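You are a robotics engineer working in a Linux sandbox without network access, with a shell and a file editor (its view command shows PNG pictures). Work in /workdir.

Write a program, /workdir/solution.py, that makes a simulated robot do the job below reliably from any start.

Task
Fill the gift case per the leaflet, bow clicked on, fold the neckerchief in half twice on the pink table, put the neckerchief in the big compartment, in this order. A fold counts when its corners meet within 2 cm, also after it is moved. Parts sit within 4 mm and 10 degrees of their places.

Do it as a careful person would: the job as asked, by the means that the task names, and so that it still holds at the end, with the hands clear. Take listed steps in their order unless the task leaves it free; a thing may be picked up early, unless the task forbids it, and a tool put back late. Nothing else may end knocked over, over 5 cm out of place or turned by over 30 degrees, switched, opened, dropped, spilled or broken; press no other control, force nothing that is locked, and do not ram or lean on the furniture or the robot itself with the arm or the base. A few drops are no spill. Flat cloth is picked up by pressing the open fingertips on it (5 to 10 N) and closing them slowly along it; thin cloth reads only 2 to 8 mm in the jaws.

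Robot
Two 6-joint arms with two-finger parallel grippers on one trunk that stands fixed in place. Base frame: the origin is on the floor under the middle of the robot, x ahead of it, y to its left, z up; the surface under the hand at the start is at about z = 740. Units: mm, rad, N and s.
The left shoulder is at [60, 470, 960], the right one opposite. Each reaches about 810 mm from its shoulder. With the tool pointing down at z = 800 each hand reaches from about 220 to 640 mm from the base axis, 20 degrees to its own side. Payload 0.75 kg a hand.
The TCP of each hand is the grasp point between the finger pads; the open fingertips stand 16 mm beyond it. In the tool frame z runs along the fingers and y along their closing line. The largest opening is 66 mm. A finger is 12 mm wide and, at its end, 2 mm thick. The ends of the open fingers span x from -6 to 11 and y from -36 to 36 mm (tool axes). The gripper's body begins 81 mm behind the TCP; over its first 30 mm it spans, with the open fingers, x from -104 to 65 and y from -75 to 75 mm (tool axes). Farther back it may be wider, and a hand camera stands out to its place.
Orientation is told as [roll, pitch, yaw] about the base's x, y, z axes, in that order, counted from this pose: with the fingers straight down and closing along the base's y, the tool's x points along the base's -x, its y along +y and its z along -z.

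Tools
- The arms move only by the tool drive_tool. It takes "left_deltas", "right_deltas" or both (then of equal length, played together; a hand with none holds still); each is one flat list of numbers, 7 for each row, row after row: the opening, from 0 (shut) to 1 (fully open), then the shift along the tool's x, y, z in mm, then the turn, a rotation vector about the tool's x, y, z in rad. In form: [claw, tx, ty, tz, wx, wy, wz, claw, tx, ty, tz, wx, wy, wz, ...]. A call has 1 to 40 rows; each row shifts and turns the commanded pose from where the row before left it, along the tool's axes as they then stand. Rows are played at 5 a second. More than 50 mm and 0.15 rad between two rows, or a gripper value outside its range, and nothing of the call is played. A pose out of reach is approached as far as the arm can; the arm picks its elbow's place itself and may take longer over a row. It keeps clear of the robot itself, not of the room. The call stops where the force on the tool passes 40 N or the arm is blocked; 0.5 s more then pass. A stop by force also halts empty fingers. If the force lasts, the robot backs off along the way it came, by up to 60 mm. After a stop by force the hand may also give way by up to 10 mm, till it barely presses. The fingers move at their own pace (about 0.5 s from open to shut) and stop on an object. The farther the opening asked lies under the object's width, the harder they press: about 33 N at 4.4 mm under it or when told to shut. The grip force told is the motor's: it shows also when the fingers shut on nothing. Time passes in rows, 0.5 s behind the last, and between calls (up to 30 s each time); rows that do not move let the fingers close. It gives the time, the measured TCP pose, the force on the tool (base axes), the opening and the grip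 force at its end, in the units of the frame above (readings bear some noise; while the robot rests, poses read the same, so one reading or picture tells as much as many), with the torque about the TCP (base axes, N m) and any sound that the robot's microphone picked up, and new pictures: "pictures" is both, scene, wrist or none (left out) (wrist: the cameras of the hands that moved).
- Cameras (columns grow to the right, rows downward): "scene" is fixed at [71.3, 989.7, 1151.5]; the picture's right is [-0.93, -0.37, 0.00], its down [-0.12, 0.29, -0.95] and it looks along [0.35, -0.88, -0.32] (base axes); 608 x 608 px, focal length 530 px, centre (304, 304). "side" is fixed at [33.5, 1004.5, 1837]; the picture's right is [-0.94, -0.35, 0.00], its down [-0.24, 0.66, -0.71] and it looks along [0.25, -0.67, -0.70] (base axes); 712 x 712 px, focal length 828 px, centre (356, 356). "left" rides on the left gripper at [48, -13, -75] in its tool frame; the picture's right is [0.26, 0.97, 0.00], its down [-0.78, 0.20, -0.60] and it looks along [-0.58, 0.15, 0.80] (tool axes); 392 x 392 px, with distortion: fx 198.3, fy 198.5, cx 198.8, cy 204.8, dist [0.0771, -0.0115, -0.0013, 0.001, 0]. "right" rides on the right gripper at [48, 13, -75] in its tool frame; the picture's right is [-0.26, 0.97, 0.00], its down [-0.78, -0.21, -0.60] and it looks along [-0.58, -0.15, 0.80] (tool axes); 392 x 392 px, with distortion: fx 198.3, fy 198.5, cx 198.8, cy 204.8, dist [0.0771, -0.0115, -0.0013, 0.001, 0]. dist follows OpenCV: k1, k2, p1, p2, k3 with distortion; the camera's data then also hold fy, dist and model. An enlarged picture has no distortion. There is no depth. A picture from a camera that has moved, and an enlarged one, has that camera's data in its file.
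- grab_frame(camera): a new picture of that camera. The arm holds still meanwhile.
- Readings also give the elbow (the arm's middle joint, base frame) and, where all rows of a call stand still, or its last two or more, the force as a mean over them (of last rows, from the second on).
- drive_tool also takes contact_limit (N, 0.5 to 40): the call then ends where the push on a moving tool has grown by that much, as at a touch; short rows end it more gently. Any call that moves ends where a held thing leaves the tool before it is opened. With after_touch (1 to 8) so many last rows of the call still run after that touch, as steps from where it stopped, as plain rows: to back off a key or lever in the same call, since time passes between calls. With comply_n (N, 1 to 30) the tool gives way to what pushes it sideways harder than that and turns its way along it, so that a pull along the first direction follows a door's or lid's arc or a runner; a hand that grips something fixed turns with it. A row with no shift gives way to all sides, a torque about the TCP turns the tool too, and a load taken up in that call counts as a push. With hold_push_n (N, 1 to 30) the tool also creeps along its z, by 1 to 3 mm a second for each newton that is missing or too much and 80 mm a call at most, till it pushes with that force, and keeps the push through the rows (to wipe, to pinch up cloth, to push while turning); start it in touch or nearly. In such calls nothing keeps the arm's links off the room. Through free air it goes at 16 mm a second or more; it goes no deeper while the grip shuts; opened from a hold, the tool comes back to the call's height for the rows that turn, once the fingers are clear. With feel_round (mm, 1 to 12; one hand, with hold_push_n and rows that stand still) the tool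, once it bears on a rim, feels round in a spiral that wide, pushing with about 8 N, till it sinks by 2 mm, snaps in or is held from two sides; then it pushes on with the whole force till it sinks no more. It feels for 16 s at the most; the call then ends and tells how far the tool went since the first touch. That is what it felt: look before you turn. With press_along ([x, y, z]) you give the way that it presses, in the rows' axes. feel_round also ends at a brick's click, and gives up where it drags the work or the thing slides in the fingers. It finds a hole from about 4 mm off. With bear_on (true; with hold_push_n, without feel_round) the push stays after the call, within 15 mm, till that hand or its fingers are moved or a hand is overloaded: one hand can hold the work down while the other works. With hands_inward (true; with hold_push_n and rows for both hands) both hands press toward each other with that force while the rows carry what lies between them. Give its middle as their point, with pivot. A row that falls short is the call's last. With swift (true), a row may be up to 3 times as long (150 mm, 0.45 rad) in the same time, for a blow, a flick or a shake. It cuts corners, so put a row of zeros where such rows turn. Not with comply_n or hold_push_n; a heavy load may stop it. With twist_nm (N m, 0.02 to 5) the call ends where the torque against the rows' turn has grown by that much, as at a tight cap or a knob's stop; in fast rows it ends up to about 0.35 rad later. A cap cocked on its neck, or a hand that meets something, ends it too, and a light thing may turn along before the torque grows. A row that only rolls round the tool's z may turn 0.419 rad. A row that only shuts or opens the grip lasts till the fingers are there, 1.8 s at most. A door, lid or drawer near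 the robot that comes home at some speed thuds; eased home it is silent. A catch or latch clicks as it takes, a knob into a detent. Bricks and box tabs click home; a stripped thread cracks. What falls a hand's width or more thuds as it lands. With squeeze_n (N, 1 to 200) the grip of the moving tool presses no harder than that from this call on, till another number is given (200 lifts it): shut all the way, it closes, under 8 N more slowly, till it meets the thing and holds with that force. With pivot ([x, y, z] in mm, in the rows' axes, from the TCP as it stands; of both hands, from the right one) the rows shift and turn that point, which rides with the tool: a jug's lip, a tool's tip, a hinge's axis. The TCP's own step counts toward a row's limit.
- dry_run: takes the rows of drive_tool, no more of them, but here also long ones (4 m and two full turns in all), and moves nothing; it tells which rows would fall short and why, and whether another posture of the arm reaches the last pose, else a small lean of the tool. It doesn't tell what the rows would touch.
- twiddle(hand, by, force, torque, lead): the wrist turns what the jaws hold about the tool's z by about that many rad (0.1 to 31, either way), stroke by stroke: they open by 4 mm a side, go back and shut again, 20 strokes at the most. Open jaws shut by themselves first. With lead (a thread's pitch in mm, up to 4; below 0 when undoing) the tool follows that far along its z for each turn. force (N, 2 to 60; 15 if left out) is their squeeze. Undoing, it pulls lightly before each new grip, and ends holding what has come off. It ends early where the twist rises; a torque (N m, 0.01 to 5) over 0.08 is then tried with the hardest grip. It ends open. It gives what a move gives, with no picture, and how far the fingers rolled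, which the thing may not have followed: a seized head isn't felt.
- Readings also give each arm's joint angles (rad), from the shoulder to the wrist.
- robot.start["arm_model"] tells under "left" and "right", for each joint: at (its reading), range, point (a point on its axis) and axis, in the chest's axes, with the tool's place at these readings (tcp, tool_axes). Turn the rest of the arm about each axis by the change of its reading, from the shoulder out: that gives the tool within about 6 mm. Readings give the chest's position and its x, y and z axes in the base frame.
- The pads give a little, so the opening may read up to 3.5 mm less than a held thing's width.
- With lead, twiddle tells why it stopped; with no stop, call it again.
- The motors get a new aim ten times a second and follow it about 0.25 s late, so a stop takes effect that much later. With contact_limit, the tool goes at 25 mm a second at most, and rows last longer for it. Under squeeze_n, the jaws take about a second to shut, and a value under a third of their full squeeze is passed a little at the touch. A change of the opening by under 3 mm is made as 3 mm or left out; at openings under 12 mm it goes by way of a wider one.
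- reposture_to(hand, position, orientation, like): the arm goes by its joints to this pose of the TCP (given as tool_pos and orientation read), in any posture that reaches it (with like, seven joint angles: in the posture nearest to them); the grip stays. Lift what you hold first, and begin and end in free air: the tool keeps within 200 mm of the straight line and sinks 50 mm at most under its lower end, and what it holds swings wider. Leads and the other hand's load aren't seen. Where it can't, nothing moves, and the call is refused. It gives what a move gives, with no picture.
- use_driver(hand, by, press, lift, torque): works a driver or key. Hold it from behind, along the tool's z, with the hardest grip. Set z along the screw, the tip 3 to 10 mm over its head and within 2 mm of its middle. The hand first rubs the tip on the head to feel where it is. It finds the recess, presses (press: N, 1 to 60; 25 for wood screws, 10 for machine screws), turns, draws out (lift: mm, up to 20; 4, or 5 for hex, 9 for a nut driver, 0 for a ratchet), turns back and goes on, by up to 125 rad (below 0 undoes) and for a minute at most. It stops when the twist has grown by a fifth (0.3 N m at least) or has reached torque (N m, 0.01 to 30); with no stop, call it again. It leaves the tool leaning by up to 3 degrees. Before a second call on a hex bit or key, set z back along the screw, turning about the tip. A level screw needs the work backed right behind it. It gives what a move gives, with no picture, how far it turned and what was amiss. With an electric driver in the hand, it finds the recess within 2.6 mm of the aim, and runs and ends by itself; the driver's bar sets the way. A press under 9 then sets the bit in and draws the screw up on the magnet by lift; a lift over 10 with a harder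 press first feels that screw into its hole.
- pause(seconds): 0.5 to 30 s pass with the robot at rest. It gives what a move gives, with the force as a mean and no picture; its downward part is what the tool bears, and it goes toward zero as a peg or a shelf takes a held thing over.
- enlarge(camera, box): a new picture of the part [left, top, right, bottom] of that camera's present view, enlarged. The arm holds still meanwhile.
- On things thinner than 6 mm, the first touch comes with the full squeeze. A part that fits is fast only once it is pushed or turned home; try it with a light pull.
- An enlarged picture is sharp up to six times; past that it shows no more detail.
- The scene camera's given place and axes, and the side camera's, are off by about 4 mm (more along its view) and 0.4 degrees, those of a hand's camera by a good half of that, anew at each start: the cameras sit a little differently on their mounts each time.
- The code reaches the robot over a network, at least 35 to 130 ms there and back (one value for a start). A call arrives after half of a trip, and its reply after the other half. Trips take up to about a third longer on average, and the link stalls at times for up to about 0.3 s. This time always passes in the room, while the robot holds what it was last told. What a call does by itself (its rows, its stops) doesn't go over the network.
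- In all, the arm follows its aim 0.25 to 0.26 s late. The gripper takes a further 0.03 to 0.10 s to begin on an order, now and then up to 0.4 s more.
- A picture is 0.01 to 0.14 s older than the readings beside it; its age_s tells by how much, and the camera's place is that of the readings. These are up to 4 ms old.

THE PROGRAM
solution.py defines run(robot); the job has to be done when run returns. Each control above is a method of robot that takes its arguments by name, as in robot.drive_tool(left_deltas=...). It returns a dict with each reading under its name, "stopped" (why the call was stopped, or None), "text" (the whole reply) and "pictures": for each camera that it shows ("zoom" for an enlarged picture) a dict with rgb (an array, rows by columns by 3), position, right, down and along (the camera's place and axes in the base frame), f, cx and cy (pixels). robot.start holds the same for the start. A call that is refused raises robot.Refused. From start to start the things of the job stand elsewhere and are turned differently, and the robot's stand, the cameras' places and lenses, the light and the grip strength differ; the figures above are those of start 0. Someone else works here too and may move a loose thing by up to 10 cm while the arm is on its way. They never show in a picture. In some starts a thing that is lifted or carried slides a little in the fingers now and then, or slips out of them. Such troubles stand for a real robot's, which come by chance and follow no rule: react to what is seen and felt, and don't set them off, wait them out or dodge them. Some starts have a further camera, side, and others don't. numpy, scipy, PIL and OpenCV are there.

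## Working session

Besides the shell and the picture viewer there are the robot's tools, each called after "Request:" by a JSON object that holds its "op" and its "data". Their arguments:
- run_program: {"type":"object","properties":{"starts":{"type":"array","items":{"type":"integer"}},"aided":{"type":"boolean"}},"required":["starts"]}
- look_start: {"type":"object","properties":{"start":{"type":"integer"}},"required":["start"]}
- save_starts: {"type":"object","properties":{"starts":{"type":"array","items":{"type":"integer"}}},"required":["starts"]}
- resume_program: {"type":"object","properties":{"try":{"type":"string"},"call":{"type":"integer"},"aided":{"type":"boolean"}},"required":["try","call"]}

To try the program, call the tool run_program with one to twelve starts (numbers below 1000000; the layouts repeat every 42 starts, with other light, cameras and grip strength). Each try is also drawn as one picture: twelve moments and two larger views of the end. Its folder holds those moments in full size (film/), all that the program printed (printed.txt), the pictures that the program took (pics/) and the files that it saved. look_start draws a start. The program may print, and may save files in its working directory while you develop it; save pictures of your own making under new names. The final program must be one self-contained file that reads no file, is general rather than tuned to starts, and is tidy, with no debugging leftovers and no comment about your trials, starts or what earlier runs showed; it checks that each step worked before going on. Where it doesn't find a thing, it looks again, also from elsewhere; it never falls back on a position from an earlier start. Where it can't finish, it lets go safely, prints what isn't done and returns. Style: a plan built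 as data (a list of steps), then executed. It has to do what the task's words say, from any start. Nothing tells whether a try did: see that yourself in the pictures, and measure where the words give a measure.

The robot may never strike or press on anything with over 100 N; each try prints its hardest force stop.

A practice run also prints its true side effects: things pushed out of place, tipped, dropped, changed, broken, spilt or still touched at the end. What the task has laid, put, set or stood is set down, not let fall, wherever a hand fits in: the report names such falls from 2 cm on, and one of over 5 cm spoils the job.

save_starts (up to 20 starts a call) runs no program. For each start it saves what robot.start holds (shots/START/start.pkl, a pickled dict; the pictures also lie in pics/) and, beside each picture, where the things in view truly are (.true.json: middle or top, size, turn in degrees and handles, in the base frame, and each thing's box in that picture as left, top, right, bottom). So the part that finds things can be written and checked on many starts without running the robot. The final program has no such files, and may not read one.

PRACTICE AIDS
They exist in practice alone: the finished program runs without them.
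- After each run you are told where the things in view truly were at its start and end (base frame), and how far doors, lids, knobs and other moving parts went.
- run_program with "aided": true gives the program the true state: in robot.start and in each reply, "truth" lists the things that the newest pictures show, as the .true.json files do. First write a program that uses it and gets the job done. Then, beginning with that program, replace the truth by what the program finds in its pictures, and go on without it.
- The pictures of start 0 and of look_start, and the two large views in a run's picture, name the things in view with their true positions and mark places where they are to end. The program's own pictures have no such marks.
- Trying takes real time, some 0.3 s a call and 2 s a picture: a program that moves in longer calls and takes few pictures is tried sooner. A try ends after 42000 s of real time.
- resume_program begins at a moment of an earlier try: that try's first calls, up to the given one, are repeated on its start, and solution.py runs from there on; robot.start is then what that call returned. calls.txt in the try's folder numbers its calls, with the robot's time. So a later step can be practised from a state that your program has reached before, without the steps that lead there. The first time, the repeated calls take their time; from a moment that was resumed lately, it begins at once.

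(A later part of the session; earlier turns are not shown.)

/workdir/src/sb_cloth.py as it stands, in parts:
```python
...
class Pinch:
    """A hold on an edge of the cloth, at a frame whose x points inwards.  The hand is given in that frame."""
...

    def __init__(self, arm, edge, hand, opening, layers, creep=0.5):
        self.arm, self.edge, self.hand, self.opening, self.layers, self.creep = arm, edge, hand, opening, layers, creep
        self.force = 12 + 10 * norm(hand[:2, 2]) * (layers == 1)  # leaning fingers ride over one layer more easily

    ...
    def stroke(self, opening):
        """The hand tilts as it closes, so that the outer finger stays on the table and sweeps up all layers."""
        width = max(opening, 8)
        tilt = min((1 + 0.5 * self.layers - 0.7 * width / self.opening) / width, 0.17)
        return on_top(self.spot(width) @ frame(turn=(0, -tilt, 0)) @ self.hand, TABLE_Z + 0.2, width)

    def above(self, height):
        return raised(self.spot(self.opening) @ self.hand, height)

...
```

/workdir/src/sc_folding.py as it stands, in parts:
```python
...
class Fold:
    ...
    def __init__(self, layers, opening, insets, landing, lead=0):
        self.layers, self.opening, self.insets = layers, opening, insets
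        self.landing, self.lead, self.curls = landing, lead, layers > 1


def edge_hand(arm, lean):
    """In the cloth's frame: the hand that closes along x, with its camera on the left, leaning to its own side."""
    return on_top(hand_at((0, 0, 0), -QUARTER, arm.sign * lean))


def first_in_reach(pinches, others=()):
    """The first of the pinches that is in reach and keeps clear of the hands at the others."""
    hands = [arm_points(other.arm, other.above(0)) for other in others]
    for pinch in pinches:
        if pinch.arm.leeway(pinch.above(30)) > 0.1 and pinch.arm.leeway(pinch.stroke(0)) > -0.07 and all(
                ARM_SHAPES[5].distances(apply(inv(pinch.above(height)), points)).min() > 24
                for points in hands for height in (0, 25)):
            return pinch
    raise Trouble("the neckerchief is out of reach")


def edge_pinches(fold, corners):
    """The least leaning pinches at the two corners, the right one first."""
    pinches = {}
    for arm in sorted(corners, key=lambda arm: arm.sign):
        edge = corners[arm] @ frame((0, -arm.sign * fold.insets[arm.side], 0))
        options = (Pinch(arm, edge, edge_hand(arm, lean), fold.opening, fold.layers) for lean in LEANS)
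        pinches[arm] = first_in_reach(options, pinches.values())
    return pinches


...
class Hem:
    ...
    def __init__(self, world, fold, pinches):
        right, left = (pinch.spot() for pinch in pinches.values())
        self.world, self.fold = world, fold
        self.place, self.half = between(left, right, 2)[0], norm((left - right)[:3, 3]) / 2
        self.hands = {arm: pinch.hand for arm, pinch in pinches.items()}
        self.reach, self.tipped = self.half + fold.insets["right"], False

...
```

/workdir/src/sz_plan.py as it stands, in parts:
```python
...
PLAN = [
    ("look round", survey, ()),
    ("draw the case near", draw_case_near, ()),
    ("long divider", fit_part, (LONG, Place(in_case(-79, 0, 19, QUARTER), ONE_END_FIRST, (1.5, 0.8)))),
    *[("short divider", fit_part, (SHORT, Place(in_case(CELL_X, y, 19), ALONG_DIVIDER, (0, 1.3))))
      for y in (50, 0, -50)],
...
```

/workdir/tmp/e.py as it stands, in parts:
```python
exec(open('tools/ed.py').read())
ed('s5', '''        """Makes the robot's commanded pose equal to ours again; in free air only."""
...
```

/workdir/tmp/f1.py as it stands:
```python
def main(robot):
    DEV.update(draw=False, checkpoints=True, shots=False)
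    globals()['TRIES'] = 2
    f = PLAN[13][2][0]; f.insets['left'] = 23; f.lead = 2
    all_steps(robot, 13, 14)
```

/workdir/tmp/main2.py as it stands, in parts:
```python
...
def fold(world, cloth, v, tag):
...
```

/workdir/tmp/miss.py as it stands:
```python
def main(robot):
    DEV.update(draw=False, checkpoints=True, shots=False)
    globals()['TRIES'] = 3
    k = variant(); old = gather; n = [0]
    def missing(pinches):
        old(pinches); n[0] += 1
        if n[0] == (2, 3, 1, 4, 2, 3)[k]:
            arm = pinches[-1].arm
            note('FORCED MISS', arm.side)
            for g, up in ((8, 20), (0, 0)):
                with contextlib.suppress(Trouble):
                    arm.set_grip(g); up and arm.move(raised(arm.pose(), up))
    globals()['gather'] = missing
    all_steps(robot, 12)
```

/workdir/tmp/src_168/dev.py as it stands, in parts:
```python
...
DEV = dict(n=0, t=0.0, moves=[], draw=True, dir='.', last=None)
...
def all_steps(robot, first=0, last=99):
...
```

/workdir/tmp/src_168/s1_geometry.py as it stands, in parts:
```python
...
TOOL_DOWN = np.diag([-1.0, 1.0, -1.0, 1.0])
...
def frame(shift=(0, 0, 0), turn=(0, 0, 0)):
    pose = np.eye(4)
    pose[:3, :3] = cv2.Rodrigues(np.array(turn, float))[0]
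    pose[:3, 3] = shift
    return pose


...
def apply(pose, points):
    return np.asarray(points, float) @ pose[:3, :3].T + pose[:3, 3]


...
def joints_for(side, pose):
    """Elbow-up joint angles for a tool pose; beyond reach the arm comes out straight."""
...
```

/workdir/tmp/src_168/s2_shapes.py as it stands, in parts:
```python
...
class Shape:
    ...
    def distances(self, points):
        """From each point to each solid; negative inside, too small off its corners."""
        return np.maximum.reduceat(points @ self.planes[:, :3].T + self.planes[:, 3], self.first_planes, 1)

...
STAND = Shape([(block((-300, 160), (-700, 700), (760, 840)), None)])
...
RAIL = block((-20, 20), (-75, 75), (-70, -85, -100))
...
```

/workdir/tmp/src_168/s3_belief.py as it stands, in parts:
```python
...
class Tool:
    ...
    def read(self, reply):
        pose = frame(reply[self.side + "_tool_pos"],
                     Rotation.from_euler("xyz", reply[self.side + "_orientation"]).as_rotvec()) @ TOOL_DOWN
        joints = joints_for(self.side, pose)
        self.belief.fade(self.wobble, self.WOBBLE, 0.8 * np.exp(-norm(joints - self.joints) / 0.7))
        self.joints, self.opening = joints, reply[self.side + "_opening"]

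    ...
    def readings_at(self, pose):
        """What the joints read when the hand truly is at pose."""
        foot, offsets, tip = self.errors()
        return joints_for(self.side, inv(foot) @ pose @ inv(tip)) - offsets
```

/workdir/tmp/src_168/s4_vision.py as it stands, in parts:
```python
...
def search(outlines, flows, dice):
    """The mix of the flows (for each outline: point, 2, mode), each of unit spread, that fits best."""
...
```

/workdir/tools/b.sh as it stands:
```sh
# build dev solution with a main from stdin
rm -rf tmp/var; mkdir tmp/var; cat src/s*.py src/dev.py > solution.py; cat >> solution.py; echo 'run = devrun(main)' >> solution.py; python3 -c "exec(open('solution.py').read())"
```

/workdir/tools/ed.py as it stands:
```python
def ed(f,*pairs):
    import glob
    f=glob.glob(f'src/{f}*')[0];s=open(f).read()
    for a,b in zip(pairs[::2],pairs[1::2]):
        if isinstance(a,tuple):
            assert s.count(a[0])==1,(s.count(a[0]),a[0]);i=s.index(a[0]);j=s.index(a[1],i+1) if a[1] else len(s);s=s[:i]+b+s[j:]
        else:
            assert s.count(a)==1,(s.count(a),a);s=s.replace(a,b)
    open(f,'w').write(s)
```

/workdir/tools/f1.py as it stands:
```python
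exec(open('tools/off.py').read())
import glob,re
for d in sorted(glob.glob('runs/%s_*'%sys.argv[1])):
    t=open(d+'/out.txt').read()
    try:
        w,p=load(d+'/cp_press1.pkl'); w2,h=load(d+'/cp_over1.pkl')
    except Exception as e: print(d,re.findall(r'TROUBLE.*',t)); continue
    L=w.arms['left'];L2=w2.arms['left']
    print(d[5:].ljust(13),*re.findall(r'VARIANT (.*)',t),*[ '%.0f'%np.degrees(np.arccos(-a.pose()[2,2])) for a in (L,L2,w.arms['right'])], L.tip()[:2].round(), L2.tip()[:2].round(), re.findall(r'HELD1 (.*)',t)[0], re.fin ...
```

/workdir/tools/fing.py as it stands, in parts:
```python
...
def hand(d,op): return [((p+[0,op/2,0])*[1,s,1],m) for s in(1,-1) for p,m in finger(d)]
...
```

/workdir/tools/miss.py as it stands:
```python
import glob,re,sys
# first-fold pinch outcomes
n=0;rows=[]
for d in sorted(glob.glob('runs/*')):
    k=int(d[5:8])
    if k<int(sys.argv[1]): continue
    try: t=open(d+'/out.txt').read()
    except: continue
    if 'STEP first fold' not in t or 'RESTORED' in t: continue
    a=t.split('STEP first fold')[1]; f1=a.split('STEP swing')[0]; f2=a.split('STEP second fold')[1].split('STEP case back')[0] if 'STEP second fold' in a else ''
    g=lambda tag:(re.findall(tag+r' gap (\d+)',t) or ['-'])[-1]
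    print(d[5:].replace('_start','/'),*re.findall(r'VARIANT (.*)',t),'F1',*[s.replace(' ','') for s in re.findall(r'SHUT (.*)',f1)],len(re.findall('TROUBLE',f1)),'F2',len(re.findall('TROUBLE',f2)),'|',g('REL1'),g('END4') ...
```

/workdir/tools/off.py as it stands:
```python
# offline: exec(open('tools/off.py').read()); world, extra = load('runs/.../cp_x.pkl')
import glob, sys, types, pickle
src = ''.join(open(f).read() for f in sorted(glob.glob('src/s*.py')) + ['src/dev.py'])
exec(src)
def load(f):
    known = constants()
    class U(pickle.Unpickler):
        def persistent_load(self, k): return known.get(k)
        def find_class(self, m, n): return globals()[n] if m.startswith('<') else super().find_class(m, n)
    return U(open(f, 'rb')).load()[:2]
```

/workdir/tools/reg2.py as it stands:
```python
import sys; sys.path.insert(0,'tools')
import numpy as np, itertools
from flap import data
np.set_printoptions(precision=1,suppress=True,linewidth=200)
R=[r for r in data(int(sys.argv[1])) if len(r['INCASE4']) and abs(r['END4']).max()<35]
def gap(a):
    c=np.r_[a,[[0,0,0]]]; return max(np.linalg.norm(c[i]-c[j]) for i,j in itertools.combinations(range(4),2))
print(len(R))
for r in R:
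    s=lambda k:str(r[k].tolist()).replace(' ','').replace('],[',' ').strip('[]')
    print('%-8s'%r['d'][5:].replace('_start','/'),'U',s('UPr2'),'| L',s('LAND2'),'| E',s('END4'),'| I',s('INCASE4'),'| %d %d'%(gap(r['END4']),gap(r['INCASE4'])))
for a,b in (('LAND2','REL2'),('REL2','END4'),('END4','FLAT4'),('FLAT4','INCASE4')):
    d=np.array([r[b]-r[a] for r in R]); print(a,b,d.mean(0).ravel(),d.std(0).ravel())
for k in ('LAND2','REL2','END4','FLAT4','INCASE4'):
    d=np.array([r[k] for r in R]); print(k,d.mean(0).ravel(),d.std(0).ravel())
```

Request:
{"op": "run_program", "data": {"starts": [194,195,196,197,198,199], "aided": true}}

```text
start 194: the program ran to its end; ended at 464 s after 265 calls; force stops 0; side effects: none; picture: runs/174_start194/film.png
truly, at the start (base frame, mm): long divider middle [415.0, 202.0, 765.0], turned 0.0 degrees; short divider middle [285.0, 333.0, 765.0], turned -90.0 degrees; short divider middle [285.0, 297.0, 765.0], turned -90.0 degrees; short divider middle [285.0, 261.0, 765.0], turned -90.0 degrees; greeting card middle [285.0, 369.0, 767.0], turned 0.0 degrees; soap box middle [487.0, 357.0, 779.0], turned -92.0 degrees; rose water bottle middle [421.0, 292.0, 785.0], turned -76.0 degrees; amber oil bottle middle [359.0, 388.0, 785.0], turned -124.0 degrees; incense box middle [532.0, 261.0, 779.0], turned 137.0 degrees; red bow middle [610.0, 222.0, 752.0], turned 19.0 degrees; neckerchief middle [417.0, -299.0, 740.0], its own corners [[243.0, -133.0, 740.0], [251.0, -473.0, 740.0], [591.0, -465.0, 740.0], [583.0, -125.0, 740.0]], 100% lying open; pink table top [580.0, -70.0, 740.0], turned -90.0 degrees; big compartment top [447.0, 45.0, 746.0], turned -90.0 degrees; gift case middle [415.0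, 45.0, 765.0], turned -90.0 degrees
truly, at the end (base frame, mm): long divider middle [415.0, 202.0, 765.0], turned 0.0 degrees; short divider middle [285.0, 333.0, 765.0], turned -90.0 degrees; short divider middle [285.0, 297.0, 765.0], turned -90.0 degrees; short divider middle [285.0, 261.0, 765.0], turned -90.0 degrees; greeting card middle [285.0, 369.0, 767.0], turned 0.0 degrees; soap box middle [487.0, 357.0, 779.0], turned -92.0 degrees; rose water bottle middle [421.0, 292.0, 785.0], turned -76.0 degrees; amber oil bottle middle [359.0, 388.0, 785.0], turned -124.0 degrees; incense box middle [532.0, 261.0, 779.0], turned 137.0 degrees; red bow middle [610.0, 222.0, 752.0], turned 19.0 degrees; neckerchief middle [422.0, 68.0, 749.0], its own corners [[367.0, -6.0, 746.0], [361.0, -5.0, 748.0], [358.0, 6.0, 749.0], [369.0, -6.0, 746.0]], 20% lying open; pink table top [580.0, -70.0, 740.0], turned -90.0 degrees; big compartment top [427.0, 66.0, 746.0], turned -90.0 degrees; gift case middle [395.0, 66.0, 765.0], turned -90.0 degrees

start 195: the program ran to its end; ended at 443 s after 267 calls; force stops 0; side effects: none; picture: runs/174_start195/film.png
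truly, at the start (base frame, mm): long divider middle [415.0, 202.0, 765.0], turned 0.0 degrees; short divider middle [285.0, 333.0, 765.0], turned -90.0 degrees; short divider middle [285.0, 297.0, 765.0], turned -90.0 degrees; short divider middle [285.0, 261.0, 765.0], turned -90.0 degrees; greeting card middle [285.0, 369.0, 767.0], turned 0.0 degrees; soap box middle [454.0, 328.0, 779.0], turned -74.0 degrees; rose water bottle middle [389.0, 292.0, 785.0], turned -16.0 degrees; amber oil bottle middle [651.0, 403.0, 785.0], turned -20.0 degrees; incense box middle [608.0, 265.0, 779.0], turned -156.0 degrees; red bow middle [619.0, 174.0, 752.0], turned -64.0 degrees; neckerchief middle [431.0, -319.0, 740.0], its own corners [[225.0, -195.0, 740.0], [307.0, -525.0, 740.0], [637.0, -443.0, 740.0], [555.0, -113.0, 740.0]], 100% lying open; pink table top [580.0, -70.0, 740.0], turned -90.0 degrees; big compartment top [447.0, 45.0, 746.0], turned -90.0 degrees; gift case middle [415.0, 45.0, 765.0], turned -90.0 degrees
truly, at the end (base frame, mm): long divider middle [415.0, 202.0, 765.0], turned 0.0 degrees; short divider middle [285.0, 333.0, 765.0], turned -90.0 degrees; short divider middle [285.0, 297.0, 765.0], turned -90.0 degrees; short divider middle [285.0, 261.0, 765.0], turned -90.0 degrees; greeting card middle [285.0, 369.0, 767.0], turned 0.0 degrees; soap box middle [454.0, 328.0, 779.0], turned -74.0 degrees; rose water bottle middle [389.0, 292.0, 785.0], turned -16.0 degrees; amber oil bottle middle [651.0, 403.0, 785.0], turned -20.0 degrees; incense box middle [608.0, 265.0, 779.0], turned -156.0 degrees; red bow middle [619.0, 174.0, 752.0], turned -64.0 degrees; neckerchief middle [419.0, 62.0, 750.0], its own corners [[362.0, -10.0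, 753.0], [358.0, -5.0, 750.0], [355.0, -1.0, 751.0], [360.0, -8.0, 746.0]], 20% lying open; pink table top [580.0, -70.0, 740.0], turned -90.0 degrees; big compartment top [428.0, 64.0, 746.0], turned -90.0 degrees; gift case middle [396.0, 64.0, 765.0], turned -90.0 degrees

start 196: the program ran to its end; ended at 433 s after 258 calls; force stops 0; side effects: none; picture: runs/174_start196/film.png
truly, at the start (base frame, mm): long divider middle [415.0, 202.0, 765.0], turned 0.0 degrees; short divider middle [285.0, 333.0, 765.0], turned -90.0 degrees; short divider middle [285.0, 297.0, 765.0], turned -90.0 degrees; short divider middle [285.0, 261.0, 765.0], turned -90.0 degrees; greeting card middle [285.0, 369.0, 767.0], turned 0.0 degrees; soap box middle [498.0, 358.0, 779.0], turned 133.0 degrees; rose water bottle middle [355.0, 447.0, 785.0], turned 45.0 degrees; amber oil bottle middle [263.0, 189.0, 785.0], turned 81.0 degrees; incense box middle [514.0, 268.0, 779.0], turned -155.0 degrees; red bow middle [559.0, 201.0, 752.0], turned -16.0 degrees; neckerchief middle [431.0, -297.0, 740.0], its own corners [[245.0, -145.0, 740.0], [279.0, -483.0, 740.0], [617.0, -449.0, 740.0], [583.0, -111.0, 740.0]], 100% lying open; pink table top [580.0, -70.0, 740.0], turned -90.0 degrees; big compartment top [447.0, 45.0, 746.0], turned -90.0 degrees; gift case middle [415.0, 45.0, 765.0], turned -90.0 degrees
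truly, at the end (base frame, mm): long divider middle [415.0, 202.0, 765.0], turned 0.0 degrees; short divider middle [285.0, 333.0, 765.0], turned -90.0 degrees; short divider middle [285.0, 297.0, 765.0], turned -90.0 degrees; short divider middle [285.0, 261.0, 765.0], turned -90.0 degrees; greeting card middle [285.0, 369.0, 767.0], turned 0.0 degrees; soap box middle [498.0, 358.0, 779.0], turned 133.0 degrees; rose water bottle middle [355.0, 447.0, 785.0], turned 45.0 degrees; amber oil bottle middle [263.0, 189.0, 785.0], turned 81.0 degrees; incense box middle [514.0, 268.0, 779.0], turned -155.0 degrees; red bow middle [559.0, 201.0, 752.0], turned -16.0 degrees; neckerchief middle [422.0, 47.0, 749.0], its own corners [[373.0, -28.0, 749.0], [359.0, -24.0, 747.0], [364.0, -19.0, 752.0], [371.0, -30.0, 746.0]], 21% lying open; pink table top [580.0, -70.0, 740.0], turned -90.0 degrees; big compartment top [427.0, 50.0, 746.0], turned -89.0 degrees; gift case middle [395.0, 49.0, 765.0], turned -89.0 degrees

start 197: the program ran to its end; ended at 463 s after 264 calls; force stops 0; side effects: none; picture: runs/174_start197/film.png
truly, at the start (base frame, mm): long divider middle [415.0, 202.0, 765.0], turned 0.0 degrees; short divider middle [285.0, 333.0, 765.0], turned -90.0 degrees; short divider middle [285.0, 297.0, 765.0], turned -90.0 degrees; short divider middle [285.0, 261.0, 765.0], turned -90.0 degrees; greeting card middle [285.0, 369.0, 767.0], turned 0.0 degrees; soap box middle [407.0, 363.0, 779.0], turned 115.0 degrees; rose water bottle middle [611.0, 378.0, 785.0], turned 28.0 degrees; amber oil bottle middle [523.0, 457.0, 785.0], turned -127.0 degrees; incense box middle [437.0, 453.0, 779.0], turned 72.0 degrees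; red bow middle [458.0, 249.0, 752.0], turned 161.0 degrees; neckerchief middle [398.0, -297.0, 740.0], its own corners [[257.0, -102.0, 740.0], [203.0, -438.0, 740.0], [539.0, -492.0, 740.0], [593.0, -156.0, 740.0]], 100% lying open; pink table top [580.0, -70.0, 740.0], turned -90.0 degrees; big compartment top [447.0, 45.0, 746.0], turned -90.0 degrees; gift case middle [415.0, 45.0, 765.0], turned -90.0 degrees
truly, at the end (base frame, mm): long divider middle [415.0, 202.0, 765.0], turned 0.0 degrees; short divider middle [285.0, 333.0, 765.0], turned -90.0 degrees; short divider middle [285.0, 297.0, 765.0], turned -90.0 degrees; short divider middle [285.0, 261.0, 765.0], turned -90.0 degrees; greeting card middle [285.0, 369.0, 767.0], turned 0.0 degrees; soap box middle [407.0, 363.0, 779.0], turned 115.0 degrees; rose water bottle middle [611.0, 378.0, 785.0], turned 28.0 degrees; amber oil bottle middle [523.0, 457.0, 785.0], turned -127.0 degrees; incense box middle [437.0, 453.0, 779.0], turned 72.0 degrees; red bow middle [458.0, 249.0, 752.0], turned 161.0 degrees; neckerchief middle [426.0, 70.0, 750.0], its own corners [[378.0, -2.0, 749.0], [378.0, -2.0, 747.0], [377.0, -8.0, 751.0], [374.0, -2.0, 746.0]], 20% lying open; pink table top [580.0, -70.0, 740.0], turned -90.0 degrees; big compartment top [426.0, 66.0, 746.0], turned -90.0 degrees; gift case middle [395.0, 66.0, 765.0], turned -90.0 degrees

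start 198: the program ran to its end; ended at 600 s after 353 calls; force stops 0; side effects: none; picture: runs/174_start198/film.png
truly, at the start (base frame, mm): long divider middle [463.0, 245.0, 746.0], turned 1.0 degrees; short divider middle [285.0, 333.0, 765.0], turned -90.0 degrees; short divider middle [285.0, 297.0, 765.0], turned -90.0 degrees; short divider middle [285.0, 261.0, 765.0], turned -90.0 degrees; greeting card middle [285.0, 369.0, 767.0], turned 0.0 degrees; soap box middle [351.0, 388.0, 779.0], turned 21.0 degrees; rose water bottle middle [481.0, 294.0, 785.0], turned 11.0 degrees; amber oil bottle middle [444.0, 470.0, 785.0], turned 1.0 degrees; incense box middle [598.0, 331.0, 779.0], turned 117.0 degrees; red bow middle [584.0, 429.0, 752.0], turned -32.0 degrees; neckerchief middle [434.0, -299.0, 740.0], its own corners [[213.0, -204.0, 740.0], [339.0, -520.0, 740.0], [655.0, -394.0, 740.0], [529.0, -78.0, 740.0]], 100% lying open; pink table top [580.0, -70.0, 740.0], turned -90.0 degrees; big compartment top [447.0, 45.0, 746.0], turned -90.0 degrees; gift case middle [415.0, 45.0, 765.0], turned -90.0 degrees
truly, at the end (base frame, mm): long divider middle [463.0, 245.0, 746.0], turned 1.0 degrees; short divider middle [285.0, 333.0, 765.0], turned -90.0 degrees; short divider middle [285.0, 297.0, 765.0], turned -90.0 degrees; short divider middle [285.0, 261.0, 765.0], turned -90.0 degrees; greeting card middle [285.0, 369.0, 767.0], turned 0.0 degrees; soap box middle [351.0, 388.0, 779.0], turned 21.0 degrees; rose water bottle middle [481.0, 294.0, 785.0], turned 11.0 degrees; amber oil bottle middle [444.0, 470.0, 785.0], turned 1.0 degrees; incense box middle [598.0, 331.0, 779.0], turned 117.0 degrees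; red bow middle [584.0, 429.0, 752.0], turned -32.0 degrees; neckerchief middle [424.0, 63.0, 750.0], its own corners [[359.0, 10.0, 757.0], [362.0, 10.0, 749.0], [365.0, 1.0, 748.0], [382.0, 4.0, 746.0]], 19% lying open; pink table top [580.0, -70.0, 740.0], turned -90.0 degrees; big compartment top [427.0, 64.0, 746.0], turned -90.0 degrees; gift case middle [396.0, 64.0, 765.0], turned -90.0 degrees; gift case leaflet middle [765.0, 31.0, 873.0], turned -109.0 degrees

start 199: the program ran to its end; ended at 458 s after 277 calls; force stops 0; side effects: none; picture: runs/174_start199/film.png
truly, at the start (base frame, mm): long divider middle [415.0, 202.0, 765.0], turned 0.0 degrees; short divider middle [285.0, 333.0, 765.0], turned -90.0 degrees; short divider middle [285.0, 297.0, 765.0], turned -90.0 degrees; short divider middle [285.0, 261.0, 765.0], turned -90.0 degrees; greeting card middle [285.0, 369.0, 767.0], turned 0.0 degrees; soap box middle [540.0, 255.0, 779.0], turned -88.0 degrees; rose water bottle middle [550.0, 489.0, 785.0], turned 38.0 degrees; amber oil bottle middle [482.0, 460.0, 785.0], turned -100.0 degrees; incense box middle [351.0, 372.0, 779.0], turned 171.0 degrees; red bow middle [566.0, 334.0, 752.0], turned 6.0 degrees; neckerchief middle [441.0, -331.0, 740.0], its own corners [[337.0, -114.0, 740.0], [224.0, -435.0, 740.0], [545.0, -548.0, 740.0], [658.0, -227.0, 740.0]], 100% lying open; pink table top [580.0, -70.0, 740.0], turned -90.0 degrees; big compartment top [447.0, 45.0, 746.0], turned -90.0 degrees; gift case middle [415.0, 45.0, 765.0], turned -90.0 degrees
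truly, at the end (base frame, mm): long divider middle [415.0, 202.0, 765.0], turned 0.0 degrees; short divider middle [285.0, 333.0, 765.0], turned -90.0 degrees; short divider middle [285.0, 297.0, 765.0], turned -90.0 degrees; short divider middle [285.0, 261.0, 765.0], turned -90.0 degrees; greeting card middle [285.0, 369.0, 767.0], turned 0.0 degrees; soap box middle [540.0, 255.0, 779.0], turned -88.0 degrees; rose water bottle middle [550.0, 489.0, 785.0], turned 38.0 degrees; amber oil bottle middle [482.0, 460.0, 785.0], turned -100.0 degrees; incense box middle [351.0, 372.0, 779.0], turned 171.0 degrees; red bow middle [566.0, 334.0, 752.0], turned 6.0 degrees; neckerchief middle [420.0, 66.0, 749.0], its own corners [[355.0, 3.0, 754.0], [365.0, -12.0, 747.0], [366.0, -9.0, 753.0], [367.0, -7.0, 746.0]], 20% lying open; pink table top [580.0, -70.0, 740.0], turned -90.0 degrees; big compartment top [427.0, 66.0, 746.0], turned -90.0 degrees; gift case middle [395.0, 66.0, 765.0], turned -90.0 degrees; gift case leaflet middle [755.0, 51.0, 873.0], turned -94.0 degrees
```

```bash
cd /workdir; python3 tools/reg2.py 174 | head -7; python3 tools/f1.py 174; python3 tools/miss.py 174;  sed -n '/STEP first fold/,/STEP case back/p' runs/174_start198/out.txt | grep "CORNER\|SHUT\|UP\|RETRY\|REL\|END\|TEST\|HELD1\|TROUBLE\|STOP" | cut -d' ' -f2- | cut -c1-70 | tr '\n' ';'
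```

```text
6
174/194  U -1,-16,20 -1,-21,6 | L 1,-1,1 -11,-5,20 -21,-10,11 | E 1,0,0 -1,-7,1 -15,-10,2 | I 0,-2,0 -1,-8,2 -12,-11,3 | 18 16
174/195  U -3,-13,11 -3,-19,1 | L -2,8,15 -15,-1,18 -19,-6,13 | E 2,5,8 -4,3,5 -13,-5,4 | I 2,2,7 -3,-2,4 -7,-5,5 | 18 11
174/196  U -8,-12,9 -2,-15,4 | L -3,7,2 -19,-2,20 -23,-2,14 | E -2,7,1 -6,-6,0 -12,-2,3 | I -2,2,3 -6,-12,1 -11,-7,6 | 13 14
174/197  U 6,-16,13 -3,-18,10 | L 1,5,5 -5,4,14 -12,1,19 | E 1,7,4 1,6,0 1,2,6 | I 0,4,3 0,4,1 6,3,5 | 8 8
174/198  U -9,-16,12 -3,-21,0 | L -5,-17,17 -14,-25,23 -24,-30,13 | E 2,-19,6 -6,-23,1 -4,-26,5 | I -6,-23,11 -6,-20,3 3,-17,2 | 26 26
174/199  U -2,-10,17 -2,-17,1 | L -19,-5,13 -15,2,21 -24,-4,11 | E -13,-9,9 1,-3,2 -6,-3,7 | I -10,-12,8 5,-2,1 2,-1,7 | 18 19
174_start194  28 29 2 [ 295. -171.] [ 435. -105.] [[-2,-12,7]] [[0,16,0]] [[0,-5,1],[1,6,4]]
174_start195  27 26 2 [ 300. -180.] [ 434. -104.] [[-3,-13,6]] [[-6,19,-1]] [[-3,-7,14],[1,8,8]]
174_start196  30 39 2 [ 272. -193.] [ 421. -146.] [[-1,-13,6]] [[-1,19,1]] [[-8,-4,2],[3,6,1]]
174_start197  28 29 2 [ 295. -174.] [ 435. -101.] [[-1,-15,-1]] [[-1,16,3]] [[-3,-4,6],[-6,8,6]]
174_start198  32 44 7 [ 267. -188.] [ 337. -194.] [[-2,-18,-2]] [[-16,12,4]] [[43,-29,16],[-4,4,8]] RETRY pinch
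174_start199  28 30 2 [ 300. -171.] [ 437. -103.] [[-1,-9,11]] [[-8,9,-13]] [[-3,-18,18],[3,6,2]]
174/194 F1 [(1.6,18.7),(1.6,6.1)] 0 F2 0 | 7 19 17
174/195 F1 [(1.9,3.5),(1.5,4.8)] 0 F2 0 | 16 18 12
174/196 F1 [(1.7,22.5),(1.9,4.5)] 0 F2 0 | 9 14 15
174/197 F1 [(1.8,10.1),(1.8,3.5)] 0 F2 0 | 12 8 8
174/198 F1 [(0.0,5.8),(1.9,4.7)] [(2.0,4.6),(1.7,15.9)] 0 F2 0 | 54 26 26
174/199 F1 [(1.8,8.7),(1.6,26.6)] 0 F2 0 | 25 18 19
CORNER right [[0,-2,0]];CORNER left [[-3,-2,0]];SHUT [(0.0, 5.8), (1.9, 4.7)];UPr1 [[-15,-14,-24]];RETRY pinch;CORNER right [[2,-3,4]];CORNER right [[2,-3,4]];CORNER left [[-5,-16,0]];CORNER left [[-7,-16,0]];SHUT [(2.0, 4.6), (1.7, 15.9)];UPr1 [[-2,-18,-2]];TEST ['r', 'l'] [(1.7, 16.4), (1.7, 15.4)];HELD1 [[-2,-18,-2]] [[-16,12,4]];REL1 gap 54 xy 51 [[43,-29,16],[-4,4,8]] [-2,-3] 17 0.48;CORNER right [[-2,1,8],[-5,-4,0]];CORNER left [];SHUT [(1.9, 3.2)];UPl2 [[-14,-17,9],[-12,-21,-1]];SHUT [(2.0, 3.5)];UPr2 [[-9,-16,12],[-3,-21,0]];TEST ['r', 'l'] [(1.9, 16.7), (1.5, 17.1)];REL2 gap 40 xy 38 [[-6,-20,16],[-7,-22,3],[-22,-31,10]] [0,21] 30 0.22;END4 gap 26 xy 26 [[2,-19,6],[-6,-23,1],[-4,-26,5]] [-3,22] 31 0.22;
```

```bash
cd /workdir && grep -n "JOINT_M.. =" src/*.py; cat > tmp/q3.py <<'EOF'
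exec(open('tools/off.py').read())
import sys
np.set_printoptions(precision=2,suppress=True,linewidth=200)
for d in sys.argv[1:]:
    d='runs/'+d
    log=pickle.load(open(d+'/log.pkl','rb')); t=open(d+'/out.txt').read()
    i=int(re.search(r'CHECKPOINT press1 (\d+)',t)[1])
    print(d, re.findall(r'PLACE.*',t)[0], [x for x in re.findall(r'touch right.*',t.split('CHECKPOINT press1')[0])][-1])
    for n,k,r in log[i:i+3]:
        if n!='drive_tool': continue
        pose=frame(r['right_tool_pos'], Rotation.from_euler('xyz', r['right_orientation']).as_rotvec()) @ TOOL_DOWN
        print('  ',joints_for('right',pose),np.array(r['right_tool_pos']),np.array(r['right_orientation']),r['right_ft_force'],r['right_opening'],'rail %.0f'%STAND.distances(apply(pose,RAIL)).min(), re.findall(r'[^\n]*(?:short|reach|clear)[^\n]*',r['text']))
EOF
python3 tmp/q3.py 174_start198 172_start185 173_start185 174_start196 174_start195
```

```text
src/s1_geometry.py:31:JOINT_MIN = np.array([-3.05, -1.81, 0.45, -3.05, 0.15, -3.05])
src/s1_geometry.py:32:JOINT_MAX = np.array([3.05, 1.22, 2.9, 3.05, 2.19, 3.05])
runs/174_start198 PLACE [ 261. -145.] touch right [ 1.4 -0.1  0.6] [-7.5  6.2 -2.7] [ 0.1 -0.9 18.9]
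   [-0.12  0.21  2.63  0.39  0.24  1.08] [ 285.1 -479.6  756.3] [ 0.09  0.08 -1.57] [0.0, -0.7, 18.8] 34.0 rail 42 []
   [-0.13  0.17  2.72  0.94  0.08  0.52] [ 284.8 -485.3  759.3] [ 0.21  0.04 -1.57] [-1.7, 1.5, 18.2] 0.0 rail 31 []
   [-0.13  0.17  2.72  0.98  0.08  0.48] [ 284.4 -485.6  759.3] [ 0.21  0.04 -1.57] [-3.7, 0.5, 20.2] 0.0 rail 30 []
runs/172_start185 PLACE [ 256. -145.] touch right [ 1.4 -0.7  0.5] [-11.2   1.9  -0.9] [ 0.7  0.4 19.6]
   [-0.1   0.19  2.66  0.24  0.25  1.18] [ 271.7 -478.7  757.3] [ 0.06  0.05 -1.51] [0.5, 0.4, 16.2] 33.8 rail 30 []
   [-0.1   0.16  2.73  0.66  0.09  0.74] [ 274.6 -480.9  758.6] [ 0.18  0.03 -1.5 ] [-2.0, 2.3, 13.9] 0.0 rail 22 []
   [-0.1   0.16  2.73  0.62  0.09  0.79] [ 274.5 -480.8  758.7] [ 0.18  0.03 -1.5 ] [-0.8, 2.2, 12.1] 0.0 rail 22 []
runs/173_start185 PLACE [ 256. -145.] touch right [-1.5 -0.3  0.3] [-12.3  -4.4  -3.5] [ 1.2 -3.4 19.2]
   [-0.09  0.19  2.67  0.22  0.24  1.21] [ 270.6 -477.6  757.2] [ 0.06  0.04 -1.51] [1.5, -2.6, 15.5] 33.8 rail 29 []
   [-0.09  0.17  2.73  0.6   0.09  0.83] [ 274.5 -480.   758.4] [ 0.17  0.03 -1.51] [-2.7, 0.3, 11.9] 1.5 rail 22 []
   [-0.1   0.17  2.73  0.59  0.09  0.83] [ 274.6 -480.1  758.4] [ 0.17  0.03 -1.51] [-1.9, 0.1, 10.2] 1.5 rail 23 []
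runs/174_start196 PLACE [ 263.5 -169.8] touch right [0.4 0.4 0.2] [-9.2  4.1 -6.8] [ 2.2 -0.4 14. ]
   [-0.08  0.21  2.61  0.03  0.29  1.42] [ 283.8 -486.7  757. ] [ 0.04  0.01 -1.54] [3.2, -2.1, 12.0] 33.6 rail 44 []
   [-0.09  0.19  2.69  0.2   0.1   1.26] [ 284.6 -486.9  757.4] [ 0.17  0.   -1.54] [0.9, 1.0, 4.6] 1.7 rail 34 []
   [-0.09  0.18  2.69  0.23  0.1   1.23] [ 285.  -486.5  757.5] [ 0.17  0.   -1.55] [0.1, -1.0, 3.1] 1.7 rail 34 []
runs/174_start195 PLACE [ 286.  -155.5] touch right [-0.6  0.4  0.5] [-6.7 -1.8 -0.2] [ 0.6  0.3 18. ]
   [-0.02  0.33  2.34  0.08  0.41  1.35] [ 361.5 -470.1  757. ] [ 0.06  0.02 -1.45] [1.7, 0.1, 15.3] 33.8 rail 119 []
   [-0.04  0.31  2.42  0.23  0.23  1.19] [ 364.5 -473.1  757.3] [ 0.19  0.02 -1.46] [-1.5, -0.7, 11.8] 1.9 rail 110 []
   [-0.05  0.3   2.43  0.24  0.22  1.18] [ 365.  -473.4  757.4] [ 0.2   0.02 -1.46] [-0.9, -0.3, 10.7] 1.5 rail 110 []
```

```bash
cd /workdir && python3 - <<'EOF'
exec(open('tools/ed.py').read())
ed('sb', '''    def __init__(self, arm, edge, hand, opening, layers, creep=0.5):
        self.arm, self.edge, self.hand, self.opening, self.layers, self.creep = arm, edge, hand, opening, layers, creep
''', '''    def __init__(self, arm, edge, hand, opening, layers, creep=0.5, tilt=0.17):
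        self.arm, self.edge, self.hand, self.opening = arm, edge, hand, opening
        self.layers, self.creep, self.tilt = layers, creep, tilt
''', '/ width, 0.17)', '/ width, self.tilt)')
ed('sc', 'def first_in_reach(pinches, others=()):', 'def first_in_reach(pinches, others=(), margin=0.1):',
'pinch.above(30)) > 0.1 and', 'pinch.above(30)) > margin and',
'''    """The least leaning pinches at the two corners, the right one first."""
''', '''    """The least leaning pinches at the two corners, the right one first; that one rather tilts less than leans."""
''',
'''        options = (Pinch(arm, edge, edge_hand(arm, lean), fold.opening, fold.layers) for lean in LEANS)
        pinches[arm] = first_in_reach(options, pinches.values())
''', '''        tilts, margin = ((0.17, 0.14, 0.11), 0.055) if arm.side == "right" else ((0.17,), 0.1)
        options = (Pinch(arm, edge, edge_hand(arm, lean), fold.opening, fold.layers, tilt=tilt)
                   for lean in LEANS for tilt in tilts)
        pinches[arm] = first_in_reach(options, pinches.values(), margin)
''')
EOF
cat > tmp/f1.py <<'EOF'
def main(robot):
    DEV.update(draw=False, checkpoints=True, shots=False)
    globals()['TRIES'] = 2
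    all_steps(robot, 13, 14)
EOF
sh tools/b.sh < tmp/f1.py; cat > tmp/q4.py <<'EOF'
exec(open('tools/off.py').read())
np.set_printoptions(precision=2,suppress=True,linewidth=200)
for d in sorted(glob.glob('runs/17[234]_*')+glob.glob('runs/16[48]_*')):
    out=[]
    for k in (1,2):
        try: w,ps=load(d+'/cp_press%d.pkl'%k)
        except Exception as e: continue
        p=ps[0]; f=PLAN[11+2*k][2][0]
        q=edge_pinches(f,{p.arm:p.edge@frame((0,-f.insets['right'],0))})[p.arm]
        out.append('lean %.2f->%.2f tilt %.2f %s %s'%(norm(p.hand[:2,2]),norm(q.hand[:2,2]),q.tilt,p.arm.tool.readings_at(q.stroke(34))[3:5],p.arm.tool.readings_at(q.stroke(0))[3:5]))
    print(d[5:],*out)
EOF
python3 tmp/q4.py | grep -v "^\S* lean 0.00->0.00 tilt 0.17 [^l]*\(lean 0.00->0.00 tilt 0.17.*\)\?$"
```

```text
172_start185 lean 0.07->0.00 tilt 0.14 [-0.    0.25] [0.   0.09] lean 0.00->0.00 tilt 0.17 [-0.1   0.42] [-0.41  0.33]
173_start185 lean 0.06->0.00 tilt 0.14 [0.01 0.24] [0.11 0.08]
174_start198 lean 0.11->0.04 tilt 0.11 [0.21 0.19] [0.41 0.08] lean 0.00->0.00 tilt 0.17 [-0.01  0.4 ] [-0.26  0.26]
```

Request:
{"op": "run_program", "data": {"starts": [198,185,156,101,114,143], "aided": true}}

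```text
start 198: the program ran to its end; ended at 208 s after 140 calls; force stops 0; side effects: none; picture: runs/175_start198/film.png
truly, at the start (base frame, mm): long divider middle [463.0, 245.0, 746.0], turned 1.0 degrees; short divider middle [285.0, 333.0, 765.0], turned -90.0 degrees; short divider middle [285.0, 297.0, 765.0], turned -90.0 degrees; short divider middle [285.0, 261.0, 765.0], turned -90.0 degrees; greeting card middle [285.0, 369.0, 767.0], turned 0.0 degrees; soap box middle [351.0, 388.0, 779.0], turned 21.0 degrees; rose water bottle middle [481.0, 294.0, 785.0], turned 11.0 degrees; amber oil bottle middle [444.0, 470.0, 785.0], turned 1.0 degrees; incense box middle [598.0, 331.0, 779.0], turned 117.0 degrees; red bow middle [584.0, 429.0, 752.0], turned -32.0 degrees; neckerchief middle [434.0, -299.0, 740.0], its own corners [[213.0, -204.0, 740.0], [339.0, -520.0, 740.0], [655.0, -394.0, 740.0], [529.0, -78.0, 740.0]], 100% lying open; pink table top [580.0, -70.0, 740.0], turned -90.0 degrees; big compartment top [447.0, 45.0, 746.0], turned -90.0 degrees; gift case middle [415.0, 45.0, 765.0], turned -90.0 degrees
truly, at the end (base frame, mm): long divider middle [463.0, 245.0, 746.0], turned 1.0 degrees; short divider middle [285.0, 333.0, 765.0], turned -90.0 degrees; short divider middle [285.0, 297.0, 765.0], turned -90.0 degrees; short divider middle [285.0, 261.0, 765.0], turned -90.0 degrees; greeting card middle [285.0, 369.0, 767.0], turned 0.0 degrees; soap box middle [351.0, 388.0, 779.0], turned 21.0 degrees; rose water bottle middle [481.0, 294.0, 785.0], turned 11.0 degrees; amber oil bottle middle [444.0, 470.0, 785.0], turned 1.0 degrees; incense box middle [598.0, 331.0, 779.0], turned 117.0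 degrees; red bow middle [584.0, 429.0, 752.0], turned -32.0 degrees; neckerchief middle [365.0, -267.0, 741.0], its own corners [[423.0, -101.0, 746.0], [438.0, -430.0, 744.0], [438.0, -434.0, 740.0], [426.0, -94.0, 740.0]], 48% lying open; pink table top [580.0, -70.0, 740.0], turned -90.0 degrees; big compartment top [427.0, 63.0, 746.0], turned -90.0 degrees; gift case middle [396.0, 63.0, 765.0], turned -90.0 degrees

start 185: the program ran to its end; ended at 182 s after 121 calls; force stops 0; side effects: none; picture: runs/175_start185/film.png
truly, at the start (base frame, mm): long divider middle [415.0, 202.0, 765.0], turned 0.0 degrees; short divider middle [285.0, 333.0, 765.0], turned -90.0 degrees; short divider middle [285.0, 297.0, 765.0], turned -90.0 degrees; short divider middle [285.0, 261.0, 765.0], turned -90.0 degrees; greeting card middle [285.0, 369.0, 767.0], turned 0.0 degrees; soap box middle [437.0, 489.0, 779.0], turned 96.0 degrees; rose water bottle middle [450.0, 307.0, 785.0], turned -84.0 degrees; amber oil bottle middle [458.0, 409.0, 785.0], turned 64.0 degrees; incense box middle [650.0, 324.0, 779.0], turned 66.0 degrees; red bow middle [556.0, 283.0, 752.0], turned -3.0 degrees; neckerchief middle [465.0, -291.0, 740.0], its own corners [[280.0, -138.0, 740.0], [313.0, -476.0, 740.0], [651.0, -443.0, 740.0], [618.0, -106.0, 743.0]], 100% lying open; pink table top [580.0, -70.0, 740.0], turned -90.0 degrees; big compartment top [447.0, 45.0, 746.0], turned -90.0 degrees; gift case middle [415.0, 45.0, 765.0], turned -90.0 degrees; gift case leaflet middle [695.0, -72.0, 873.0], turned -89.0 degrees
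truly, at the end (base frame, mm): long divider middle [415.0, 202.0, 765.0], turned 0.0 degrees; short divider middle [285.0, 333.0, 765.0], turned -90.0 degrees; short divider middle [285.0, 297.0, 765.0], turned -90.0 degrees; short divider middle [285.0, 261.0, 765.0], turned -90.0 degrees; greeting card middle [285.0, 369.0, 767.0], turned 0.0 degrees; soap box middle [437.0, 489.0, 779.0], turned 96.0 degrees; rose water bottle middle [450.0, 307.0, 785.0], turned -84.0 degrees; amber oil bottle middle [458.0, 409.0, 785.0], turned 64.0 degrees; incense box middle [650.0, 324.0, 779.0], turned 66.0 degrees; red bow middle [556.0, 283.0, 752.0], turned -3.0 degrees; neckerchief middle [353.0, -266.0, 741.0], its own corners [[419.0, -103.0, 756.0], [422.0, -430.0, 742.0], [420.0, -435.0, 740.0], [419.0, -97.0, 740.0]], 49% lying open; big compartment top [426.0, 65.0, 746.0], turned -90.0 degrees; gift case leaflet middle [695.0, -72.0, 873.0], turned -89.0 degrees; gift case middle [395.0, 65.0, 765.0], turned -90.0 degrees

start 156: the program ran to its end; ended at 318 s after 182 calls; force stops 1, the hardest at 56 N; side effects: none; picture: runs/175_start156/film.png
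truly, at the start (base frame, mm): long divider middle [463.0, 245.0, 746.0], turned 1.0 degrees; short divider middle [285.0, 333.0, 765.0], turned -90.0 degrees; short divider middle [285.0, 297.0, 765.0], turned -90.0 degrees; short divider middle [285.0, 261.0, 765.0], turned -90.0 degrees; greeting card middle [285.0, 369.0, 767.0], turned 0.0 degrees; soap box middle [351.0, 388.0, 779.0], turned 21.0 degrees; rose water bottle middle [481.0, 294.0, 785.0], turned 11.0 degrees; amber oil bottle middle [444.0, 470.0, 785.0], turned 1.0 degrees; incense box middle [598.0, 331.0, 779.0], turned 117.0 degrees; red bow middle [584.0, 429.0, 752.0], turned -32.0 degrees; neckerchief middle [434.0, -299.0, 740.0], its own corners [[213.0, -204.0, 740.0], [339.0, -520.0, 740.0], [655.0, -394.0, 740.0], [529.0, -78.0, 740.0]], 100% lying open; pink table top [580.0, -70.0, 740.0], turned -90.0 degrees; big compartment top [447.0, 45.0, 746.0], turned -90.0 degrees; gift case middle [415.0, 45.0, 765.0], turned -90.0 degrees
truly, at the end (base frame, mm): long divider middle [463.0, 245.0, 746.0], turned 1.0 degrees; short divider middle [285.0, 333.0, 765.0], turned -90.0 degrees; short divider middle [285.0, 297.0, 765.0], turned -90.0 degrees; short divider middle [285.0, 261.0, 765.0], turned -90.0 degrees; greeting card middle [285.0, 369.0, 767.0], turned 0.0 degrees; soap box middle [351.0, 388.0, 779.0], turned 21.0 degrees; rose water bottle middle [481.0, 294.0, 785.0], turned 11.0 degrees; amber oil bottle middle [444.0, 470.0, 785.0], turned 1.0 degrees; incense box middle [598.0, 331.0, 779.0], turned 117.0 degrees; red bow middle [584.0, 429.0, 752.0], turned -32.0 degrees; neckerchief middle [445.0, -300.0, 741.0], its own corners [[310.0, -179.0, 756.0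], [341.0, -448.0, 751.0], [608.0, -469.0, 740.0], [605.0, -129.0, 740.0]], 85% lying open; pink table top [580.0, -70.0, 740.0], turned -90.0 degrees; big compartment top [427.0, 66.0, 746.0], turned -90.0 degrees; gift case middle [395.0, 66.0, 765.0], turned -90.0 degrees

start 101: the program ran to its end; ended at 179 s after 118 calls; force stops 0; side effects: none; picture: runs/175_start101/film.png
truly, at the start (base frame, mm): long divider middle [415.0, 202.0, 765.0], turned 0.0 degrees; short divider middle [285.0, 333.0, 765.0], turned -90.0 degrees; short divider middle [285.0, 297.0, 765.0], turned -90.0 degrees; short divider middle [285.0, 261.0, 765.0], turned -90.0 degrees; greeting card middle [285.0, 369.0, 767.0], turned 0.0 degrees; soap box middle [437.0, 489.0, 779.0], turned 96.0 degrees; rose water bottle middle [450.0, 307.0, 785.0], turned -84.0 degrees; amber oil bottle middle [458.0, 409.0, 785.0], turned 64.0 degrees; incense box middle [650.0, 324.0, 779.0], turned 66.0 degrees; red bow middle [556.0, 283.0, 752.0], turned -3.0 degrees; neckerchief middle [465.0, -291.0, 740.0], its own corners [[280.0, -138.0, 740.0], [313.0, -476.0, 740.0], [651.0, -443.0, 740.0], [618.0, -106.0, 743.0]], 100% lying open; pink table top [580.0, -70.0, 740.0], turned -90.0 degrees; big compartment top [447.0, 45.0, 746.0], turned -90.0 degrees; gift case middle [415.0, 45.0, 765.0], turned -90.0 degrees; gift case leaflet middle [695.0, -72.0, 873.0], turned -89.0 degrees
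truly, at the end (base frame, mm): long divider middle [415.0, 202.0, 765.0], turned 0.0 degrees; short divider middle [285.0, 333.0, 765.0], turned -90.0 degrees; short divider middle [285.0, 297.0, 765.0], turned -90.0 degrees; short divider middle [285.0, 261.0, 765.0], turned -90.0 degrees; greeting card middle [285.0, 369.0, 767.0], turned 0.0 degrees; soap box middle [437.0, 489.0, 779.0], turned 96.0 degrees; rose water bottle middle [450.0, 307.0, 785.0], turned -84.0 degrees; amber oil bottle middle [458.0, 409.0, 785.0], turned 64.0 degrees; incense box middle [650.0, 324.0, 779.0], turned 66.0 degrees; red bow middle [556.0, 283.0, 752.0], turned -3.0 degrees; neckerchief middle [361.0, -279.0, 741.0], its own corners [[426.0, -112.0, 741.0], [435.0, -442.0, 740.0], [433.0, -447.0, 740.0], [422.0, -108.0, 740.0]], 48% lying open; pink table top [580.0, -70.0, 740.0], turned -90.0 degrees; big compartment top [428.0, 65.0, 746.0], turned -90.0 degrees; gift case leaflet middle [695.0, -72.0, 873.0], turned -89.0 degrees; gift case middle [397.0, 65.0, 765.0], turned -90.0 degrees

start 114: the program ran to its end; ended at 210 s after 140 calls; force stops 0; side effects: none; picture: runs/175_start114/film.png
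truly, at the start (base frame, mm): long divider middle [463.0, 245.0, 746.0], turned 1.0 degrees; short divider middle [285.0, 333.0, 765.0], turned -90.0 degrees; short divider middle [285.0, 297.0, 765.0], turned -90.0 degrees; short divider middle [285.0, 261.0, 765.0], turned -90.0 degrees; greeting card middle [285.0, 369.0, 767.0], turned 0.0 degrees; soap box middle [351.0, 388.0, 779.0], turned 21.0 degrees; rose water bottle middle [481.0, 294.0, 785.0], turned 11.0 degrees; amber oil bottle middle [444.0, 470.0, 785.0], turned 1.0 degrees; incense box middle [598.0, 331.0, 779.0], turned 117.0 degrees; red bow middle [584.0, 429.0, 752.0], turned -32.0 degrees; neckerchief middle [434.0, -299.0, 740.0], its own corners [[213.0, -204.0, 740.0], [339.0, -520.0, 740.0], [655.0, -394.0, 740.0], [529.0, -78.0, 740.0]], 100% lying open; pink table top [580.0, -70.0, 740.0], turned -90.0 degrees; big compartment top [447.0, 45.0, 746.0], turned -90.0 degrees; gift case middle [415.0, 45.0, 765.0], turned -90.0 degrees
truly, at the end (base frame, mm): long divider middle [463.0, 245.0, 746.0], turned 1.0 degrees; short divider middle [285.0, 333.0, 765.0], turned -90.0 degrees; short divider middle [285.0, 297.0, 765.0], turned -90.0 degrees; short divider middle [285.0, 261.0, 765.0], turned -90.0 degrees; greeting card middle [285.0, 369.0, 767.0], turned 0.0 degrees; soap box middle [351.0, 388.0, 779.0], turned 21.0 degrees; rose water bottle middle [481.0, 294.0, 785.0], turned 11.0 degrees; amber oil bottle middle [444.0, 470.0, 785.0], turned 1.0 degrees; incense box middle [598.0, 331.0, 779.0], turned 117.0 degrees; red bow middle [584.0, 429.0, 752.0], turned -32.0 degrees; neckerchief middle [355.0, -272.0, 741.0], its own corners [[408.0, -105.0, 745.0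], [427.0, -433.0, 741.0], [431.0, -439.0, 740.0], [412.0, -99.0, 740.0]], 47% lying open; pink table top [580.0, -70.0, 740.0], turned -90.0 degrees; big compartment top [427.0, 64.0, 746.0], turned -90.0 degrees; gift case middle [396.0, 64.0, 765.0], turned -90.0 degrees

start 143: the program ran to its end; ended at 181 s after 116 calls; force stops 0; side effects: none; picture: runs/175_start143/film.png
truly, at the start (base frame, mm): long divider middle [415.0, 202.0, 765.0], turned 0.0 degrees; short divider middle [285.0, 333.0, 765.0], turned -90.0 degrees; short divider middle [285.0, 297.0, 765.0], turned -90.0 degrees; short divider middle [285.0, 261.0, 765.0], turned -90.0 degrees; greeting card middle [285.0, 369.0, 767.0], turned 0.0 degrees; soap box middle [437.0, 489.0, 779.0], turned 96.0 degrees; rose water bottle middle [450.0, 307.0, 785.0], turned -84.0 degrees; amber oil bottle middle [458.0, 409.0, 785.0], turned 64.0 degrees; incense box middle [650.0, 324.0, 779.0], turned 66.0 degrees; red bow middle [556.0, 283.0, 752.0], turned -3.0 degrees; neckerchief middle [465.0, -291.0, 740.0], its own corners [[280.0, -138.0, 740.0], [313.0, -476.0, 740.0], [651.0, -443.0, 740.0], [618.0, -106.0, 743.0]], 100% lying open; pink table top [580.0, -70.0, 740.0], turned -90.0 degrees; big compartment top [447.0, 45.0, 746.0], turned -90.0 degrees; gift case middle [415.0, 45.0, 765.0], turned -90.0 degrees
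truly, at the end (base frame, mm): long divider middle [415.0, 202.0, 765.0], turned 0.0 degrees; short divider middle [285.0, 333.0, 765.0], turned -90.0 degrees; short divider middle [285.0, 297.0, 765.0], turned -90.0 degrees; short divider middle [285.0, 261.0, 765.0], turned -90.0 degrees; greeting card middle [285.0, 369.0, 767.0], turned 0.0 degrees; soap box middle [437.0, 489.0, 779.0], turned 96.0 degrees; rose water bottle middle [450.0, 307.0, 785.0], turned -84.0 degrees; amber oil bottle middle [458.0, 409.0, 785.0], turned 64.0 degrees; incense box middle [650.0, 324.0, 779.0], turned 66.0 degrees; red bow middle [556.0, 283.0, 752.0], turned -3.0 degrees; neckerchief middle [373.0, -273.0, 741.0], its own corners [[427.0, -108.0, 751.0], [445.0, -435.0, 749.0], [446.0, -441.0, 740.0], [431.0, -104.0, 740.0]], 50% lying open; pink table top [580.0, -70.0, 740.0], turned -90.0 degrees; big compartment top [426.0, 65.0, 746.0], turned -90.0 degrees; gift case leaflet middle [695.0, -72.0, 873.0], turned -89.0 degrees; gift case middle [395.0, 65.0, 765.0], turned -90.0 degrees
```

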